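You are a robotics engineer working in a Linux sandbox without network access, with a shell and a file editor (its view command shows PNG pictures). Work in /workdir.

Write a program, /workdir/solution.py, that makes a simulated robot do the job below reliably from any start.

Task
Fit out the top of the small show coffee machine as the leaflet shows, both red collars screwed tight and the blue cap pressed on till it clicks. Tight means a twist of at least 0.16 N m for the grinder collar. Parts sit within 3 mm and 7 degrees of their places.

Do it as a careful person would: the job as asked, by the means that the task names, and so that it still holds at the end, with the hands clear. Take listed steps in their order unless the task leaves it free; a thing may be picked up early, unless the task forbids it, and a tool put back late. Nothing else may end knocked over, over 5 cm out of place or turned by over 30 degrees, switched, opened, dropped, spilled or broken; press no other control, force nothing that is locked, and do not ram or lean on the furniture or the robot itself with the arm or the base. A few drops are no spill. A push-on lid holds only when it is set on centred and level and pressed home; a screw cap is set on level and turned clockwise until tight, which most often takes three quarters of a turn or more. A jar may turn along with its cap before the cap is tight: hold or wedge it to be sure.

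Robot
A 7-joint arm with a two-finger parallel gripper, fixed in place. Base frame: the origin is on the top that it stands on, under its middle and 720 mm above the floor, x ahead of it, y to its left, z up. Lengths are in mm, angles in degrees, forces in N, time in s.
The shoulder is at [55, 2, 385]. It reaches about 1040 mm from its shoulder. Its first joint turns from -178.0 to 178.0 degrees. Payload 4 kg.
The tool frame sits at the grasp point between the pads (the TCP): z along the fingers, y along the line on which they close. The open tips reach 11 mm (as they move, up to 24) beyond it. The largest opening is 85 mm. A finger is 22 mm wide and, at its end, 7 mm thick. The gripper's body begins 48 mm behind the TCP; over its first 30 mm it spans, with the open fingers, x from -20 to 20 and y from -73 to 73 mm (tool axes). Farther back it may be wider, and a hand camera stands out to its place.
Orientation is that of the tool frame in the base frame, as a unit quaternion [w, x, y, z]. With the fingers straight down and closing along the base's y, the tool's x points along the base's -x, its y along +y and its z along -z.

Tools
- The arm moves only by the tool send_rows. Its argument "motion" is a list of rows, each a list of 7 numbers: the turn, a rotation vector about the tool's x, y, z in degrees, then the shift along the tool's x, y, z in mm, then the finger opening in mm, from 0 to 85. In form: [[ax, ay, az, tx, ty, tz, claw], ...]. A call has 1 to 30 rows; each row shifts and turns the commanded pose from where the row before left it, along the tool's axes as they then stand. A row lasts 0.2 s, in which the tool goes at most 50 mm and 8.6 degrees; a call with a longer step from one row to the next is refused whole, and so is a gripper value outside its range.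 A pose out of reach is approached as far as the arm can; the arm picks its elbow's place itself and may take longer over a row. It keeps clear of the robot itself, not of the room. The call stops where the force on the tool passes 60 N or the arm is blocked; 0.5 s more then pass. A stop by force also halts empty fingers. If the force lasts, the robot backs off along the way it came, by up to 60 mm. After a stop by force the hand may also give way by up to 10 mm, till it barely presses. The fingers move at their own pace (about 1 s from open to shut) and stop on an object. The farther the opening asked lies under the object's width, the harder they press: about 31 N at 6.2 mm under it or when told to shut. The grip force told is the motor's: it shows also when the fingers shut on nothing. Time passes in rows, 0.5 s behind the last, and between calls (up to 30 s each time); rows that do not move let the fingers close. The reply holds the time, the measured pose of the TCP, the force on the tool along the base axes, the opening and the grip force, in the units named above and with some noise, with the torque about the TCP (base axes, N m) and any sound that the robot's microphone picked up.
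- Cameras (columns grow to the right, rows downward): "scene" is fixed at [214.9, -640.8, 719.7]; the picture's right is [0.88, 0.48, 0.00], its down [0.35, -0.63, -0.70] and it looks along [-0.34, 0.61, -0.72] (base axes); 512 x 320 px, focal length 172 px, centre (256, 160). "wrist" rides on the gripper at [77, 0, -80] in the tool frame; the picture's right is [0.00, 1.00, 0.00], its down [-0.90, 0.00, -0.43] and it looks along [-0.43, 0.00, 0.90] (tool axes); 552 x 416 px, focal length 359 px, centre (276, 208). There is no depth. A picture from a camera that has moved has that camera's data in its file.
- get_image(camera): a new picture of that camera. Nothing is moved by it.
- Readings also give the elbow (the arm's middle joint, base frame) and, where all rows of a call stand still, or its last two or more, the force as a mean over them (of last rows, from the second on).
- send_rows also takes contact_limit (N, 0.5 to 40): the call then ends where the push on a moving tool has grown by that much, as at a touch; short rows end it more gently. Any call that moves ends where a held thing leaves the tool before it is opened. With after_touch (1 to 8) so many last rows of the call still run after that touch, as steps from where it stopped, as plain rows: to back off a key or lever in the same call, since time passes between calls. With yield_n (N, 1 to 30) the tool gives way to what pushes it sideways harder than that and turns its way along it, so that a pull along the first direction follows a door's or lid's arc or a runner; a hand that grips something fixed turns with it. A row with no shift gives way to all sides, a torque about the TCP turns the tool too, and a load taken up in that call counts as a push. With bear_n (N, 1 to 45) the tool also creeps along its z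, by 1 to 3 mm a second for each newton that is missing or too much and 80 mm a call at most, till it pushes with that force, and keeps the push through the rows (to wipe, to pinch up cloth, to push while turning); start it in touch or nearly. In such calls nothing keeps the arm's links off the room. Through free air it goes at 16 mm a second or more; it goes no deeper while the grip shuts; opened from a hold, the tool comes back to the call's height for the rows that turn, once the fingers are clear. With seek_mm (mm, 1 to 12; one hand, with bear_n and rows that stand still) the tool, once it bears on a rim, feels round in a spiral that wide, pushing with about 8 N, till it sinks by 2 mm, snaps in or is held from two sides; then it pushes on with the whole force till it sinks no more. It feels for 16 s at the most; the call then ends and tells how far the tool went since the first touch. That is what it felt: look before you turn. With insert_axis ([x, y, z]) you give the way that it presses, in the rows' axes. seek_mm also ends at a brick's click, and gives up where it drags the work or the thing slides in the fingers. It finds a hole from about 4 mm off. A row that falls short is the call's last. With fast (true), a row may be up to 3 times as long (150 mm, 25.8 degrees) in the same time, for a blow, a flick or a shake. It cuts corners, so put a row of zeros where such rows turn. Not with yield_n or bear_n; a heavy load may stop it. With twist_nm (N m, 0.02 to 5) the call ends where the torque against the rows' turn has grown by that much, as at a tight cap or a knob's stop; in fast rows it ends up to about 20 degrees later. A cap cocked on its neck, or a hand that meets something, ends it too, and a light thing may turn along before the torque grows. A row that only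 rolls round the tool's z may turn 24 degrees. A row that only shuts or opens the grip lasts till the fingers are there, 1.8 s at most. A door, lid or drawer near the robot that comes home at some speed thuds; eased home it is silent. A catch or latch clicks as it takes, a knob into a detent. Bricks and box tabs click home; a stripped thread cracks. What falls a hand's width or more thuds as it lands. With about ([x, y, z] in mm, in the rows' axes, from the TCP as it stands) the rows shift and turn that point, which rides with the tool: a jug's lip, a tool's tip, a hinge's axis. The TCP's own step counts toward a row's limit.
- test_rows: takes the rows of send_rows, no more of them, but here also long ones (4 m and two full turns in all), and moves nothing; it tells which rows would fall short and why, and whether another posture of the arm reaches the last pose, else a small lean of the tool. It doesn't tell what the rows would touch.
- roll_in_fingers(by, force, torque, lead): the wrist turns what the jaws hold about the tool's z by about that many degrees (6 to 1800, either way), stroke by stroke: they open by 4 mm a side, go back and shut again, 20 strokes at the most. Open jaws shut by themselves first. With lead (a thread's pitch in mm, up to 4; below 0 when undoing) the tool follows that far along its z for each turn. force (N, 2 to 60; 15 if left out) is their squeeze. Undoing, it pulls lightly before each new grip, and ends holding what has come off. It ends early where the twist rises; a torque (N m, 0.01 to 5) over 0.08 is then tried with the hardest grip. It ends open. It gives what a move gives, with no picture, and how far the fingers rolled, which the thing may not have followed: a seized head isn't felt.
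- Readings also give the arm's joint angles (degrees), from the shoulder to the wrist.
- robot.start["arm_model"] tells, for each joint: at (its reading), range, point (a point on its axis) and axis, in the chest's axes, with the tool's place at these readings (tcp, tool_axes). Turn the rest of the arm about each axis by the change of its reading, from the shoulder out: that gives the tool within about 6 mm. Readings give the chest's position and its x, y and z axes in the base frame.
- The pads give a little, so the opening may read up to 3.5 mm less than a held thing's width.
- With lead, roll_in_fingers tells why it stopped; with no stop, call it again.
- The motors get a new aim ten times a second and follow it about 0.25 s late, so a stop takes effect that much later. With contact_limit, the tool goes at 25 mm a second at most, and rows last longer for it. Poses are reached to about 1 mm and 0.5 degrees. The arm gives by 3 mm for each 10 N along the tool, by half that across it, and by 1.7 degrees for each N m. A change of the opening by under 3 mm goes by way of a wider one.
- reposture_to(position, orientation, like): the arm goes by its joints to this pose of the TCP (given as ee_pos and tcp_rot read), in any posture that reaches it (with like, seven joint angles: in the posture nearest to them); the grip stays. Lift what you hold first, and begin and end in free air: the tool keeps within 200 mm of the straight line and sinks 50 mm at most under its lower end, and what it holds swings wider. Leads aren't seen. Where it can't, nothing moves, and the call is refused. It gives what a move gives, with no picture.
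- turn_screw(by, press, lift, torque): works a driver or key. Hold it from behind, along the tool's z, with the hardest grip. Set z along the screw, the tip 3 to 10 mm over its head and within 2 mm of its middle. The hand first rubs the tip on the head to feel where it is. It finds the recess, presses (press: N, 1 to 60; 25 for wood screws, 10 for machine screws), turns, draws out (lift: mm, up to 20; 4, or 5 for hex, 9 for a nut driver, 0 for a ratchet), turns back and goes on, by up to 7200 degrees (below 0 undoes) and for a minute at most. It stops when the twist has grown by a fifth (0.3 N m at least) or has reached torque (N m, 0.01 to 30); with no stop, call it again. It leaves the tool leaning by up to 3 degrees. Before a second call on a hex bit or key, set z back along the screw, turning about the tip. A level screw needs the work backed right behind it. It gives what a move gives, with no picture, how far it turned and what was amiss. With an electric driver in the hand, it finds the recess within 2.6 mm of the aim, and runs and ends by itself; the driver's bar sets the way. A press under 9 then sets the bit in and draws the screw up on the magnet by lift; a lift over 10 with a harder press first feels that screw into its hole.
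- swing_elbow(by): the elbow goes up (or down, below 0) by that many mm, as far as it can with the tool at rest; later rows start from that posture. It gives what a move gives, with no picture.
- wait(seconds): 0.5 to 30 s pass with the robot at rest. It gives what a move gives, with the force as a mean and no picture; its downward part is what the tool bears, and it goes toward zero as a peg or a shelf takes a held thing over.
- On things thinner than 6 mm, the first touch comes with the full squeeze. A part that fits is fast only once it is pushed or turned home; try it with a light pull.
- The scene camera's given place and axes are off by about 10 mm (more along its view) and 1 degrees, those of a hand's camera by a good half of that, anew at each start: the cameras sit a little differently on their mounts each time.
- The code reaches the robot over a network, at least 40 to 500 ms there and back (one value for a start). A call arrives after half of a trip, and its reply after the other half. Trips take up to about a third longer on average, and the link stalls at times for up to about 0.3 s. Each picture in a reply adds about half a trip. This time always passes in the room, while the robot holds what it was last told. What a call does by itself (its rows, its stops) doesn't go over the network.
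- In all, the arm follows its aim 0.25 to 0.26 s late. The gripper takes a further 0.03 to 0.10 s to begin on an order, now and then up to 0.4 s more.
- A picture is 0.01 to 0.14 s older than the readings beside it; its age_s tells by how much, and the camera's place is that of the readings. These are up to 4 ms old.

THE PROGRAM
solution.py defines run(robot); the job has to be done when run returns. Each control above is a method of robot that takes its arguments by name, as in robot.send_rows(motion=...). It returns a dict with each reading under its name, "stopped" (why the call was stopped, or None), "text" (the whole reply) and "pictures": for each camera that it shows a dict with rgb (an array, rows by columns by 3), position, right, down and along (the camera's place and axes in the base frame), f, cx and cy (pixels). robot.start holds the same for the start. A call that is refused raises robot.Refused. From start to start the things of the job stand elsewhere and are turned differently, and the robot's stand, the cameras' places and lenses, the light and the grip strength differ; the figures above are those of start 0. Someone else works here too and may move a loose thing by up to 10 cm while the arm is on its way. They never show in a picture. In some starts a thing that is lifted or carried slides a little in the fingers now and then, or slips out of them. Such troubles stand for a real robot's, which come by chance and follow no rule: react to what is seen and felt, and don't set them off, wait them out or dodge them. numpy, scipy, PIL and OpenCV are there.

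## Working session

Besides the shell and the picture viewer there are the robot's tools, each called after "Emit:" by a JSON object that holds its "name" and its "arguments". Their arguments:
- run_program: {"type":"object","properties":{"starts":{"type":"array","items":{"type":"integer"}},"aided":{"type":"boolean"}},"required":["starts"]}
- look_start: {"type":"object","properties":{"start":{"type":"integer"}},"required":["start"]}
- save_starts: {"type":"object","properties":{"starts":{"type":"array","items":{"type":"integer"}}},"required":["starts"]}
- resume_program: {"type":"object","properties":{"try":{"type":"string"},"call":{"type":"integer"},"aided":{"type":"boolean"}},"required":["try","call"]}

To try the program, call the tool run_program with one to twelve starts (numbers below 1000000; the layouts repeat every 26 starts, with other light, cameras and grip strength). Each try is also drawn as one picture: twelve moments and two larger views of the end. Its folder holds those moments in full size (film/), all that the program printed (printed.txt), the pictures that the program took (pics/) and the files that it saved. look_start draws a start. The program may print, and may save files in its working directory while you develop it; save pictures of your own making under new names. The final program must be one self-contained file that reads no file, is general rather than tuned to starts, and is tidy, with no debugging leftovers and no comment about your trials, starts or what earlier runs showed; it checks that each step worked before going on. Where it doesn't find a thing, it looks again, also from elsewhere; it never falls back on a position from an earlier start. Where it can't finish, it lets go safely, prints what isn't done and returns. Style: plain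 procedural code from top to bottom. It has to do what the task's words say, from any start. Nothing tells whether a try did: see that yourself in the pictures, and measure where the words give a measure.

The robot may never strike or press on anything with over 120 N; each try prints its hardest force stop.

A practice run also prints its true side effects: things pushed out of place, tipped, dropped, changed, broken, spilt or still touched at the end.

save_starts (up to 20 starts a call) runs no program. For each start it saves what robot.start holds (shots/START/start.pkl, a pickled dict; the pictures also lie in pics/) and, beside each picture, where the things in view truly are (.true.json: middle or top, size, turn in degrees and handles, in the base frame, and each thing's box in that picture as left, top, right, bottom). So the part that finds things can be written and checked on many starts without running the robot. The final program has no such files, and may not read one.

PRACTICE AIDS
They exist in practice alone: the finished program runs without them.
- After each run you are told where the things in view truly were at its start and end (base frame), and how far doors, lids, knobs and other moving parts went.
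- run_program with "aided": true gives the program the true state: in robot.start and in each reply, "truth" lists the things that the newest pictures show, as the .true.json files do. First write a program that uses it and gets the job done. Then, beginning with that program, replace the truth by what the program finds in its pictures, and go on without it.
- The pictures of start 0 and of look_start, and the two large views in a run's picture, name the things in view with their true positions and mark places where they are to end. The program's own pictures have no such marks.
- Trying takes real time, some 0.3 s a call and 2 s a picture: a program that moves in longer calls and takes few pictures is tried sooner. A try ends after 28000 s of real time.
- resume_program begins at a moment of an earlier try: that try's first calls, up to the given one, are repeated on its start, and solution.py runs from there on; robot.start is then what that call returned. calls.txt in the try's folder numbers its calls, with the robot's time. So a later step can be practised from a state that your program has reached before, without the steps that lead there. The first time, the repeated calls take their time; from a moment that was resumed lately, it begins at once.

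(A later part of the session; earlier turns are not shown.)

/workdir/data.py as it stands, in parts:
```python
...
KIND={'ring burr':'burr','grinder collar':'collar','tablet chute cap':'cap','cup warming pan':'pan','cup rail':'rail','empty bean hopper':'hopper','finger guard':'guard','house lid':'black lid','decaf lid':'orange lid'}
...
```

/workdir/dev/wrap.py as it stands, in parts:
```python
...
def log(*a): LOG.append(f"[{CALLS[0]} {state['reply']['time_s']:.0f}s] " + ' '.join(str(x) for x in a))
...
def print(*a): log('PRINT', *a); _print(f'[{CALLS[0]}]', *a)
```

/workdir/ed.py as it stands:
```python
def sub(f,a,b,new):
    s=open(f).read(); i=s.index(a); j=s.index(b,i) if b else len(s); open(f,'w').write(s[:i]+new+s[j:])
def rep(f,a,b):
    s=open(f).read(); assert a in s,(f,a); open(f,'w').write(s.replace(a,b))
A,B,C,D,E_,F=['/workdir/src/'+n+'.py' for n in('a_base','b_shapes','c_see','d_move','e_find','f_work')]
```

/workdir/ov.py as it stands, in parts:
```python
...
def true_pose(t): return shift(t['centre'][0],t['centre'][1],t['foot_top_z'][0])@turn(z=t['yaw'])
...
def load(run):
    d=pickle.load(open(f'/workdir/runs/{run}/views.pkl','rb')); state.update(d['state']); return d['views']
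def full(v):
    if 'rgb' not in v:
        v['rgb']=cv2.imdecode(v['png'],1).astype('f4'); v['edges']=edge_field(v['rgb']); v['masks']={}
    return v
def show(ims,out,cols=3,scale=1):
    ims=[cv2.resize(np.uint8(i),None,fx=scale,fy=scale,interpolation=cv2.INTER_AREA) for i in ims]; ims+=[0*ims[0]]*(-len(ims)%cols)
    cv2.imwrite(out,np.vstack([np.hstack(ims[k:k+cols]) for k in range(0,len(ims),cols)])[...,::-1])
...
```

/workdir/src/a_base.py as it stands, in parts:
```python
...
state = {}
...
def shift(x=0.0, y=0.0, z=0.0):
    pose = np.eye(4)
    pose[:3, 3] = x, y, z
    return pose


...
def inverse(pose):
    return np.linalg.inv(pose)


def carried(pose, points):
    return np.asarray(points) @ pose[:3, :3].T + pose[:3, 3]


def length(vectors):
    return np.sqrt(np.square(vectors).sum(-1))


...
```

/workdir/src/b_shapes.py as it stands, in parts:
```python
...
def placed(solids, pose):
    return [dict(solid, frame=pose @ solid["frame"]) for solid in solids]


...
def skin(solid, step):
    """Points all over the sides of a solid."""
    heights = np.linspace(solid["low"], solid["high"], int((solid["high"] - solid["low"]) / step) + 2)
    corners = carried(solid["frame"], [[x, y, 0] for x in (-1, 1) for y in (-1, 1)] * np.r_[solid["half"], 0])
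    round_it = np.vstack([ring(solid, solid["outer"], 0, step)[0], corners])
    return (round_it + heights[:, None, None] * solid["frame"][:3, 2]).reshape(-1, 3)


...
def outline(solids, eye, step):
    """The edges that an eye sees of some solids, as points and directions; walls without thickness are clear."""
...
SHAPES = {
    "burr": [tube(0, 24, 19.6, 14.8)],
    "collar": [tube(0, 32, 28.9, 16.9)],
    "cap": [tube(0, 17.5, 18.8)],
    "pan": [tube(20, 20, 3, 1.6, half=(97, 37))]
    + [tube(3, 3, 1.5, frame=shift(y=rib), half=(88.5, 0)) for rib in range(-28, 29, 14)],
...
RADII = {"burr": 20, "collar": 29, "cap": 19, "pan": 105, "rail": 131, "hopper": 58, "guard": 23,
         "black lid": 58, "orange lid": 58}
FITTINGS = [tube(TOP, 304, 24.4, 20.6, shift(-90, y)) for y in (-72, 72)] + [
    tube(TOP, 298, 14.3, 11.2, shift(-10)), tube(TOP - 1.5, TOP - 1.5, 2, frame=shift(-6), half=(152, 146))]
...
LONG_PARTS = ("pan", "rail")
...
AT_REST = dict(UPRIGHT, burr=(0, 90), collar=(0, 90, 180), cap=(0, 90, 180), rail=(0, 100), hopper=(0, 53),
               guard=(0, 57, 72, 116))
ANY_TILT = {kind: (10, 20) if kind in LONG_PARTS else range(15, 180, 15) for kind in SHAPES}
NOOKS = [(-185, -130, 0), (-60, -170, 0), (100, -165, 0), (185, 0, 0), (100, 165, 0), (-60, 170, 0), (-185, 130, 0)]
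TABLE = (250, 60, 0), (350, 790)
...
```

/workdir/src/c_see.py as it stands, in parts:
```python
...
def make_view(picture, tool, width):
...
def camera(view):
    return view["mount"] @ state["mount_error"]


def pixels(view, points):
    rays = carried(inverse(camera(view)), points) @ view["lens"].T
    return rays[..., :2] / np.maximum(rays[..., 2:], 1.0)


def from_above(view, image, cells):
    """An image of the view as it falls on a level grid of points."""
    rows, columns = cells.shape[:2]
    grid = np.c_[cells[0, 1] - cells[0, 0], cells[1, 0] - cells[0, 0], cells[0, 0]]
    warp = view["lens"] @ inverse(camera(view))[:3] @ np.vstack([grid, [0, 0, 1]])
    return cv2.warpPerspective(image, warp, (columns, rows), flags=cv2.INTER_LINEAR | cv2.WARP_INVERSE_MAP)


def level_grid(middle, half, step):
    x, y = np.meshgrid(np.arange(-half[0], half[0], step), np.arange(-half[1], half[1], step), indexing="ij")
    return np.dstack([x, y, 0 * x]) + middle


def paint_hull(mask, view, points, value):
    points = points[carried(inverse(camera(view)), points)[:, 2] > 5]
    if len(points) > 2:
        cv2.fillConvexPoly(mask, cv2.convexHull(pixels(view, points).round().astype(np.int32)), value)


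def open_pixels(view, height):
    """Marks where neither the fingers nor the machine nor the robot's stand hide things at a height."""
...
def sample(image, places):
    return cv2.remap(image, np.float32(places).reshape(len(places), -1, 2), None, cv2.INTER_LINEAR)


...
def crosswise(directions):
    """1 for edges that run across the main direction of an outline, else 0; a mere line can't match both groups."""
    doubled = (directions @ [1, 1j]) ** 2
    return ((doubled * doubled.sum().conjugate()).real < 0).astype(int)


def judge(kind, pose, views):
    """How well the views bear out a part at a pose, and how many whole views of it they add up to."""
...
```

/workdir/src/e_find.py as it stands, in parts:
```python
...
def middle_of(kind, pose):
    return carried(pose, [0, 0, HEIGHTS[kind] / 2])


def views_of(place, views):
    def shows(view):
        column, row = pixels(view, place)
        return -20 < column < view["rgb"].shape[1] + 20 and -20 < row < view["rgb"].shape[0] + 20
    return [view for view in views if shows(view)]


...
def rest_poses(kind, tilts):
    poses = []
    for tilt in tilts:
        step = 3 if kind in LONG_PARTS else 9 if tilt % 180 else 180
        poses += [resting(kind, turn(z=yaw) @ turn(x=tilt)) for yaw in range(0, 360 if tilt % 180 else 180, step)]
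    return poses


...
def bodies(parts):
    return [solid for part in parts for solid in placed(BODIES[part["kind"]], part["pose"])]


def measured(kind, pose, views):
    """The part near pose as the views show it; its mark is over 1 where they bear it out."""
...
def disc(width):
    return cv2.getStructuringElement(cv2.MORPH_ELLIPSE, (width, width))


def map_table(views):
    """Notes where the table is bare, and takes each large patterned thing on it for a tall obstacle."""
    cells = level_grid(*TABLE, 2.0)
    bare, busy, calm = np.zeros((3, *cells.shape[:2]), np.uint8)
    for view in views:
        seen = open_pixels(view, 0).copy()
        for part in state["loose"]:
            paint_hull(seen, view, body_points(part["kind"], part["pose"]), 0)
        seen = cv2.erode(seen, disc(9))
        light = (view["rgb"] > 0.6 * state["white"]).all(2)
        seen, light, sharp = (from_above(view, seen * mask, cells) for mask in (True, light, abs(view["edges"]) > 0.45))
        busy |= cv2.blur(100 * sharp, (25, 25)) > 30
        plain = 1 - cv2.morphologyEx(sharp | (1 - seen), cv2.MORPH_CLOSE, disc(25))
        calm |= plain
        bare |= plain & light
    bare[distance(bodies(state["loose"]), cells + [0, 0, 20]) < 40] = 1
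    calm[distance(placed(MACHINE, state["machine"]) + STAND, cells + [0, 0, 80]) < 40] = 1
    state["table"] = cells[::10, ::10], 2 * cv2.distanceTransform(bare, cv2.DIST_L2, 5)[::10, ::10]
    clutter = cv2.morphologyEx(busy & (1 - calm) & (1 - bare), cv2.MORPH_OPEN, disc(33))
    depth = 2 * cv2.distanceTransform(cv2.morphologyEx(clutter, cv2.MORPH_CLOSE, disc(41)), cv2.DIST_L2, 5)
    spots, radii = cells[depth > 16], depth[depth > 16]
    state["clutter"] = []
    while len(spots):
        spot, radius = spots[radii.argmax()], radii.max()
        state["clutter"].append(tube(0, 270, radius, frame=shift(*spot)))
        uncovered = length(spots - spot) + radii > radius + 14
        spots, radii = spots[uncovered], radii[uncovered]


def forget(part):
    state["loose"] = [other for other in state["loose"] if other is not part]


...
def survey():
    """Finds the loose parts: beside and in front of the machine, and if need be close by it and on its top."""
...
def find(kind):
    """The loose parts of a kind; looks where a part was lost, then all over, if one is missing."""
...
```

View /workdir/pics/a.png

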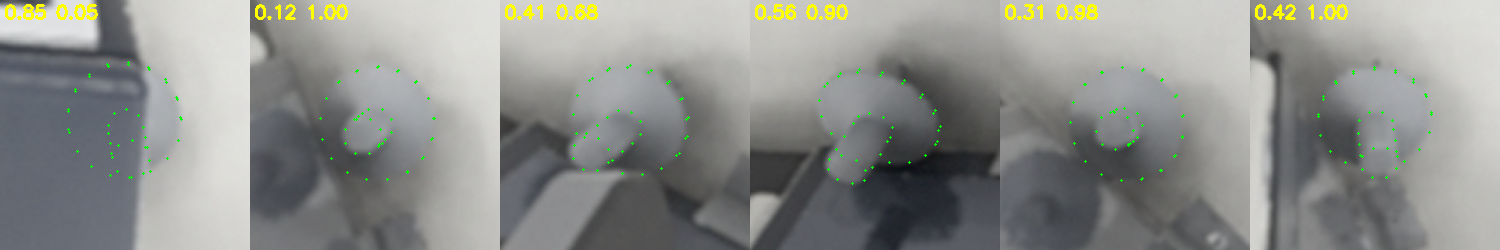

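```bash
cd /workdir && python3 - <<'EOF'
from ed import *
rep(E_,'def forget(part)','''def odd_places(views, cells):
    """The places of a level grid that differ most from their surroundings where nothing known accounts for it."""
    height, (table, bare) = cells[0, 0, 2], state["table"]
    surface = carried(state["machine"], skin(FITTINGS[3], 50)) if height else table[bare > 0]
    known = bodies(state["loose"] + state["fitted"]) + state["clutter"] + placed(FITTINGS[:3], state["machine"])
    total, count = 0, 0.5
    for view in views:
        seen = np.zeros(view["rgb"].shape[:2], np.uint8)
        paint_hull(seen, view, surface, 1)
        for solid in known:
            paint_hull(seen, view, skin(solid, 25) if solid["frame"][2, 3] + solid["high"] > height else surface[:0], 0)
        seen = from_above(view, np.float32(cv2.erode(seen & open_pixels(view, height), disc(5))), cells)[..., None]
        tints = from_above(view, np.log(view["rgb"] + 10) @ np.float32([[0, -4, 4], [1, 0, -4], [0, 4, 0]]), cells)
        near, far = (cv2.GaussianBlur(np.dstack([tints * seen, seen + 1e-6]), (0, 0), width) for width in (4, 14))
        total, count = total + seen * (near / near[..., 3:] - far / far[..., 3:]), count + seen
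    oddness = length(cv2.GaussianBlur(total / count, (0, 0), 4))
    peaks = (oddness == cv2.dilate(oddness, disc(45))) & (oddness > 0.05)
    state["dbg"] = oddness
    return cells[peaks][np.argsort(-oddness[peaks])]


def likely_poses(kind, tilts, place, views):
    """The poses of a part near a place on a level surface whose outlines fall best on the edges in some views."""
    offsets = level_grid(place, (36, 36), 2.0).reshape(-1, 1, 3)
    finds = []
    for rest in rest_poses(kind, tilts):
        score = 0
        for view in views:
            eye = carried(inverse(shift(*place) @ rest), camera(view)[:3, 3])
            points, directions = outline(SHAPES[kind], eye, max(5, RADII[kind] / 6))
            here, ahead = (pixels(view, place + carried(rest, points + step * directions)) for step in (0, 1))
            along = (ahead - here) / (length(ahead - here)[:, None] + 1e-9)
            field = sample(view["edges"].astype(np.complex64)[..., None].view(np.float32),
                           pixels(view, offsets + carried(rest, points))) @ [1, 1j]
            agreement, groups = -(field * (along @ [1, -1j]) ** 2).real, np.eye(2)[crosswise(along)]
            score = score + (agreement @ groups / (groups.sum(0) + 1)).min(1)
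        finds.append((score.max(), shift(*offsets[score.argmax(), 0]) @ rest))
    return [pose for _, pose in sorted(finds, key=lambda find: -find[0])[:12]]


def forget(part)''')
EOF
cat > t_odd.py <<'EOF'
from ov import *
cal=pickle.load(open('cal.pkl','rb')); lay=pickle.load(open('layouts.pkl','rb'))
def one(a):
    r,a,b,kind,c,grid=a
    if isinstance(r,int):
        state['mount_error'],state['machine']=cal[r]; V=[make_view(x['pic'],x['tool'],x['width']) for x in survey(r) if x['tag']=='survey']; T=lay[r][1]; state['white']=pickle.load(open(f'/tmp/loose{r}.pkl','rb'))[1]
    else:
        V=[full(v) for v in load(r) if a<=v['call']<=b]; T={(t['name'],tuple(t['centre'])):t for v in V for t in v['truth'] or []}.values()
    state.update(held=None,fitted=[],loose=[dict(kind=KIND[t['name']],pose=true_pose(t)) for t in T if t['name'] in KIND and length(np.array(t['centre'][:2])-c)>5])
    if grid is None: map_table(V)
    P=odd_places(V,level_grid(*(grid or TABLE),2.)); O=state['dbg']; pk=np.sort(O[(O==cv2.dilate(O,disc(45)))])[::-1]
    d=length(P[:,:2]-c); i=d.argmin(); print(r,kind,'rank',i,'off',d[i].round(),'peaks',pk[:6],flush=True)
    vs=sorted(views_of(P[i],V),key=lambda v:length(pixels(v,P[i])-[276,180])+1000*(judge(kind,shift(*P[i]),[v])[1]<.6))[:2]
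    for tier in (AT_REST,ANY_TILT):
        t0=time.time(); m=max((measured(kind,p,vs) for p in likely_poses(kind,tier[kind],P[i],vs)),key=lambda m:m['mark'])
        print('    ',r,middle_of(kind,m['pose']).round(1),'tilt %.0f'%np.degrees(np.arccos(np.clip(m['pose'][2,2],-1,1))),'mark %.2f looks %.1f'%(m['mark'],m['looks']),'%.1fs'%(time.time()-t0),flush=True)
    im=np.zeros((350,790)); im[:O.shape[0],:O.shape[1]]=O; return np.dstack([np.clip(im*900,0,255)]*3)
J=[('020_start50',483,528,'guard',(347,-25),None),('020_start42',507,570,'guard',(449,-186),None),('020_start42',498,506,'guard',(449,-186),((400,-230,0),(260,260))),
   ('020_start47',153,162,'burr',(265,142),((327,50,290),(150,150))),(13,0,0,'hopper',(39,295),None),(14,0,0,'burr',(506,55),None),(24,0,0,'guard',(347,-25),None),(21,0,0,'burr',(66,308),None)]
from multiprocessing import Pool
show(Pool(2).map(one,J,1),'pics/a.png',3,.6)
EOF
export OMP_NUM_THREADS=1 OPENBLAS_NUM_THREADS=1; python3 t_odd.py
```

```text
020_start50 guard rank 0 off 17.0 peaks [0.33 0.27 0.26 0.25 0.25 0.23]
020_start42 guard rank 8 off 42.0 peaks [0.39 0.3  0.22 0.12 0.11 0.11]
     020_start50 [347.6 -25.5  28. ] tilt 0 mark 0.76 looks 2.0 1.6s
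     020_start42 [ 441.  -191.2   21.7] tilt 61 mark 0.96 looks 2.0 1.4s
     020_start50 [340.    5.9  26.5] tilt 149 mark 0.64 looks 0.2 4.1s
020_start42 guard rank 0 off 141.0 peaks [0.09 0.06 0.06 0.05 0.02 0.02]
     020_start42 [ 435.8 -188.2   27.4] tilt 149 mark 1.11 looks 2.0 4.1s
020_start47 burr rank 0 off 31.0 peaks [0.99 0.21 0.11 0.11 0.1  0.1 ]
     020_start47 [267.2 145.4 302. ] tilt 0 mark 1.11 looks 2.0 0.7s
     020_start42 [361.8 -98.4  23.3] tilt 71 mark 1.98 looks 0.7 1.4s
     020_start47 [265.6 141.7 310.9] tilt 150 mark 1.58 looks 2.0 4.6s
     020_start42 [361.7 -98.6  23.5] tilt 72 mark 1.97 looks 0.8 4.5s
13 hopper rank 3 off 140.0 peaks [0.28 0.26 0.26 0.22 0.2  0.2 ]
14 burr rank 0 off 1.0 peaks [0.53 0.28 0.26 0.26 0.25 0.19]
     14 [506.2  55.5  12. ] tilt 0 mark 1.21 looks 1.6 0.6s
     13 [110.5 174.3  38.6] tilt 53 mark 0.33 looks 0.4 1.6s
     14 [505.   57.8  15. ] tilt 14 mark 1.31 looks 1.4 4.5s
24 guard rank 3 off 22.0 peaks [0.26 0.24 0.22 0.21 0.21 0.21]
     24 [359.4   6.2  20. ] tilt 115 mark 0.77 looks 0.2 1.4s
     13 [126.9 147.2  58.1] tilt 88 mark 0.69 looks 0.3 10.4s
     24 [343.2  16.3  28.9] tilt 165 mark 0.96 looks 0.1 4.1s
21 burr rank 1 off 143.0 peaks [0.26 0.22 0.2  0.2  0.19 0.18]
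     21 [103.8 174.7  19.9] tilt 88 mark 1.07 looks 1.0 0.7s
     21 [103.8 174.7  19.9] tilt 88 mark 1.07 looks 1.0 4.6s
```

View /workdir/pics/a.png

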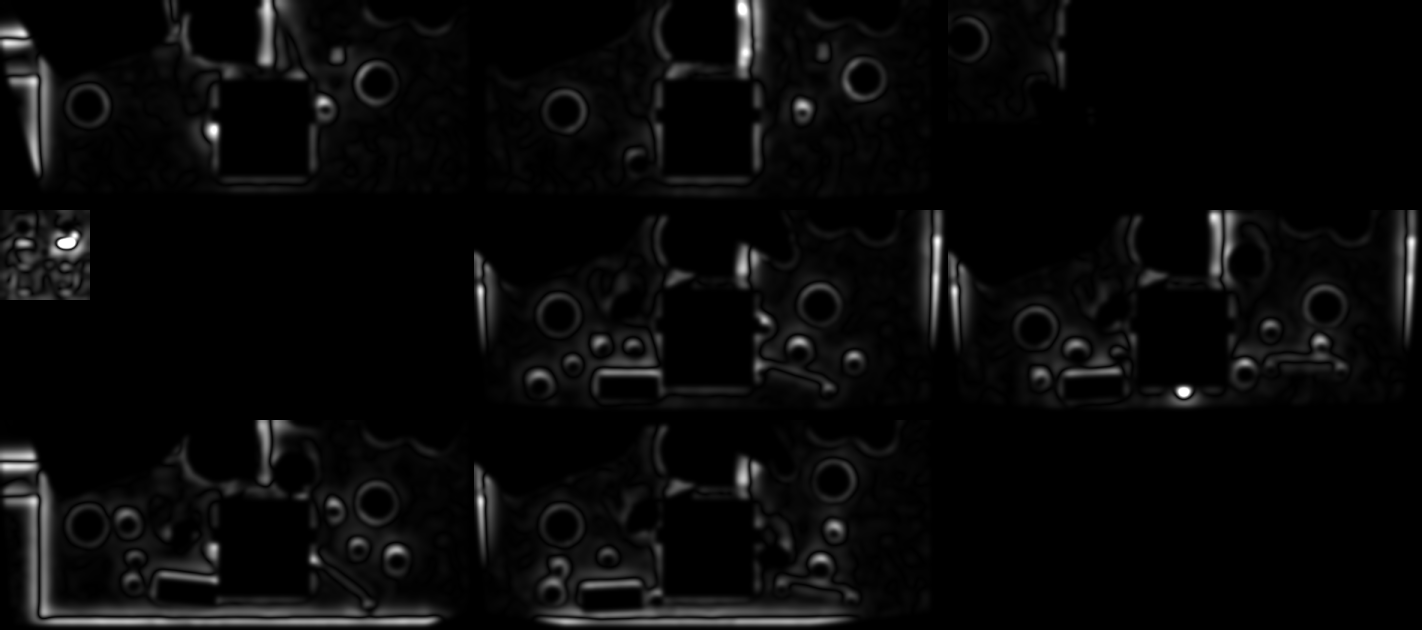

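```bash
cd /workdir && python3 - <<'EOF'
from ed import *
sub(E_,'def odd_places','def likely_poses','''def odd_places(views, cells):
    """The spots of a level grid that stand out most from their surroundings where nothing known accounts for it."""
    height = cells[0, 0, 2]
    known = bodies(state["fitted"]) + placed(FITTINGS[:3], state["machine"]) if height else state["clutter"]
    total, count = 0, 0.5
    for view in views:
        seen = cv2.erode(open_pixels(view, height), disc(5))
        for solid in known + bodies(state["loose"]):
            paint_hull(seen, view, skin(dict(solid, outer=solid["outer"] + 10), 25), 0)
        seen = from_above(view, np.float32(seen), cells)[..., None]
        tints = from_above(view, np.log(view["rgb"] + 10) @ np.float32([[0, -4, 4], [1, 0, -4], [0, 4, 0]]), cells)
        near, far = (cv2.GaussianBlur(np.dstack([tints * seen, seen + 1e-6]), (0, 0), width) for width in (3, 16))
        total, count = total + seen * (near / near[..., 3:] - far / far[..., 3:]), count + seen
    contrast = cv2.GaussianBlur(total / count, (0, 0), 6)
    xx, yy, xy = (cv2.Sobel(contrast, -1, *orders, scale=50) for orders in ((2, 0), (0, 2), (1, 1)))
    oddness = np.sqrt(np.maximum(xx * yy - xy * xy - 0.1 * (xx - yy) ** 2, 0).sum(2))
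    peaks = (oddness == cv2.dilate(oddness, disc(45))) & (oddness > 0.05)
    state["dbg"] = oddness
    return cells[peaks][np.argsort(-oddness[peaks])]


''')
rep(E_,'(36, 36), 2.0','(42, 42), 2.5')
rep(E_,'''    depth = 2 * cv2.distanceTransform(cv2.morphologyEx(clutter, cv2.MORPH_CLOSE, disc(41)), cv2.DIST_L2, 5)
''','''    _, patches, sizes, _ = cv2.connectedComponentsWithStats(cv2.morphologyEx(clutter, cv2.MORPH_CLOSE, disc(41)))
    depth = 2 * cv2.distanceTransform(np.uint8((patches > 0) & (sizes[patches, 4] > 2200)), cv2.DIST_L2, 5)
''')
rep(B,'ANY_TILT = {kind: (10, 20) if kind in LONG_PARTS else range(15, 180, 15) for kind in SHAPES}','ANY_TILT = dict({kind: range(15, 180, 15) for kind in SHAPES}, burr=range(15, 90, 15), pan=[12], rail=[15])')
EOF
export OMP_NUM_THREADS=1 OPENBLAS_NUM_THREADS=1; sed -i 's/if grid is None: map_table(V)/map_table(V) if grid is None else state.update(clutter=[c for c in state["clutter"] if c["frame"][0,3]<200])/' t_odd.py; python3 t_odd.py
```

```text
020_start50 guard rank 0 off 19.0 peaks [0.72 0.6  0.56 0.55 0.4  0.34]
020_start42 guard rank 0 off 4.0 peaks [0.88 0.71 0.59 0.53 0.52 0.49]
     020_start50 [347.6 -25.4  28. ] tilt 0 mark 0.76 looks 2.0 1.2s
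     020_start42 [ 449.6 -186.9   16.7] tilt 116 mark 1.56 looks 2.0 1.3s
     020_start50 [345.8   3.1  27.1] tilt 149 mark 0.38 looks 0.3 3.5s
020_start42 guard rank 0 off 4.0 peaks [1.02 0.33 0.19 0.13 0.13 0.12]
     020_start42 [ 449.5 -187.    18. ] tilt 117 mark 1.48 looks 2.0 3.7s
020_start47 burr rank 0 off 36.0 peaks [2.27 0.49 0.41 0.33 0.32 0.27]
     020_start42 [ 449.6 -187.7   18. ] tilt 116 mark 1.70 looks 2.0 1.3s
     020_start47 [267.4 147.2 302. ] tilt 0 mark 1.02 looks 2.0 0.7s
     020_start47 [264.9 142.3 310.2] tilt 32 mark 1.56 looks 2.0 2.0s
13 hopper rank 4 off 95.0 peaks [0.63 0.53 0.52 0.45 0.42 0.37]
     020_start42 [ 448.9 -188.7   19.6] tilt 119 mark 1.69 looks 2.0 3.8s
     13 [ 15.5 233.6  37.9] tilt 53 mark 0.31 looks 1.0 1.3s
14 burr rank 0 off 2.0 peaks [1.51 0.59 0.51 0.49 0.43 0.37]
     14 [506.2  55.6  12. ] tilt 0 mark 1.23 looks 1.6 0.5s
     14 [504.9  57.7  15. ] tilt 14 mark 1.32 looks 1.4 2.1s
24 guard rank 3 off 24.0 peaks [0.6  0.53 0.52 0.5  0.41 0.31]
     24 [357.6   6.2  20.5] tilt 116 mark 0.96 looks 0.2 1.3s
     24 [342.5  16.4  28.8] tilt 165 mark 0.96 looks 0.1 3.8s
     13 [ 59.9 162.3  67.4] tilt 107 mark 0.93 looks 0.2 9.4s
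21 burr rank 0 off 3.0 peaks [0.84 0.58 0.53 0.52 0.44 0.4 ]
     21 [ 65.6 308.9  12. ] tilt 0 mark 1.43 looks 1.1 0.7s
     21 [ 63.9 306.9  14.1] tilt 15 mark 1.67 looks 1.2 2.1s
```

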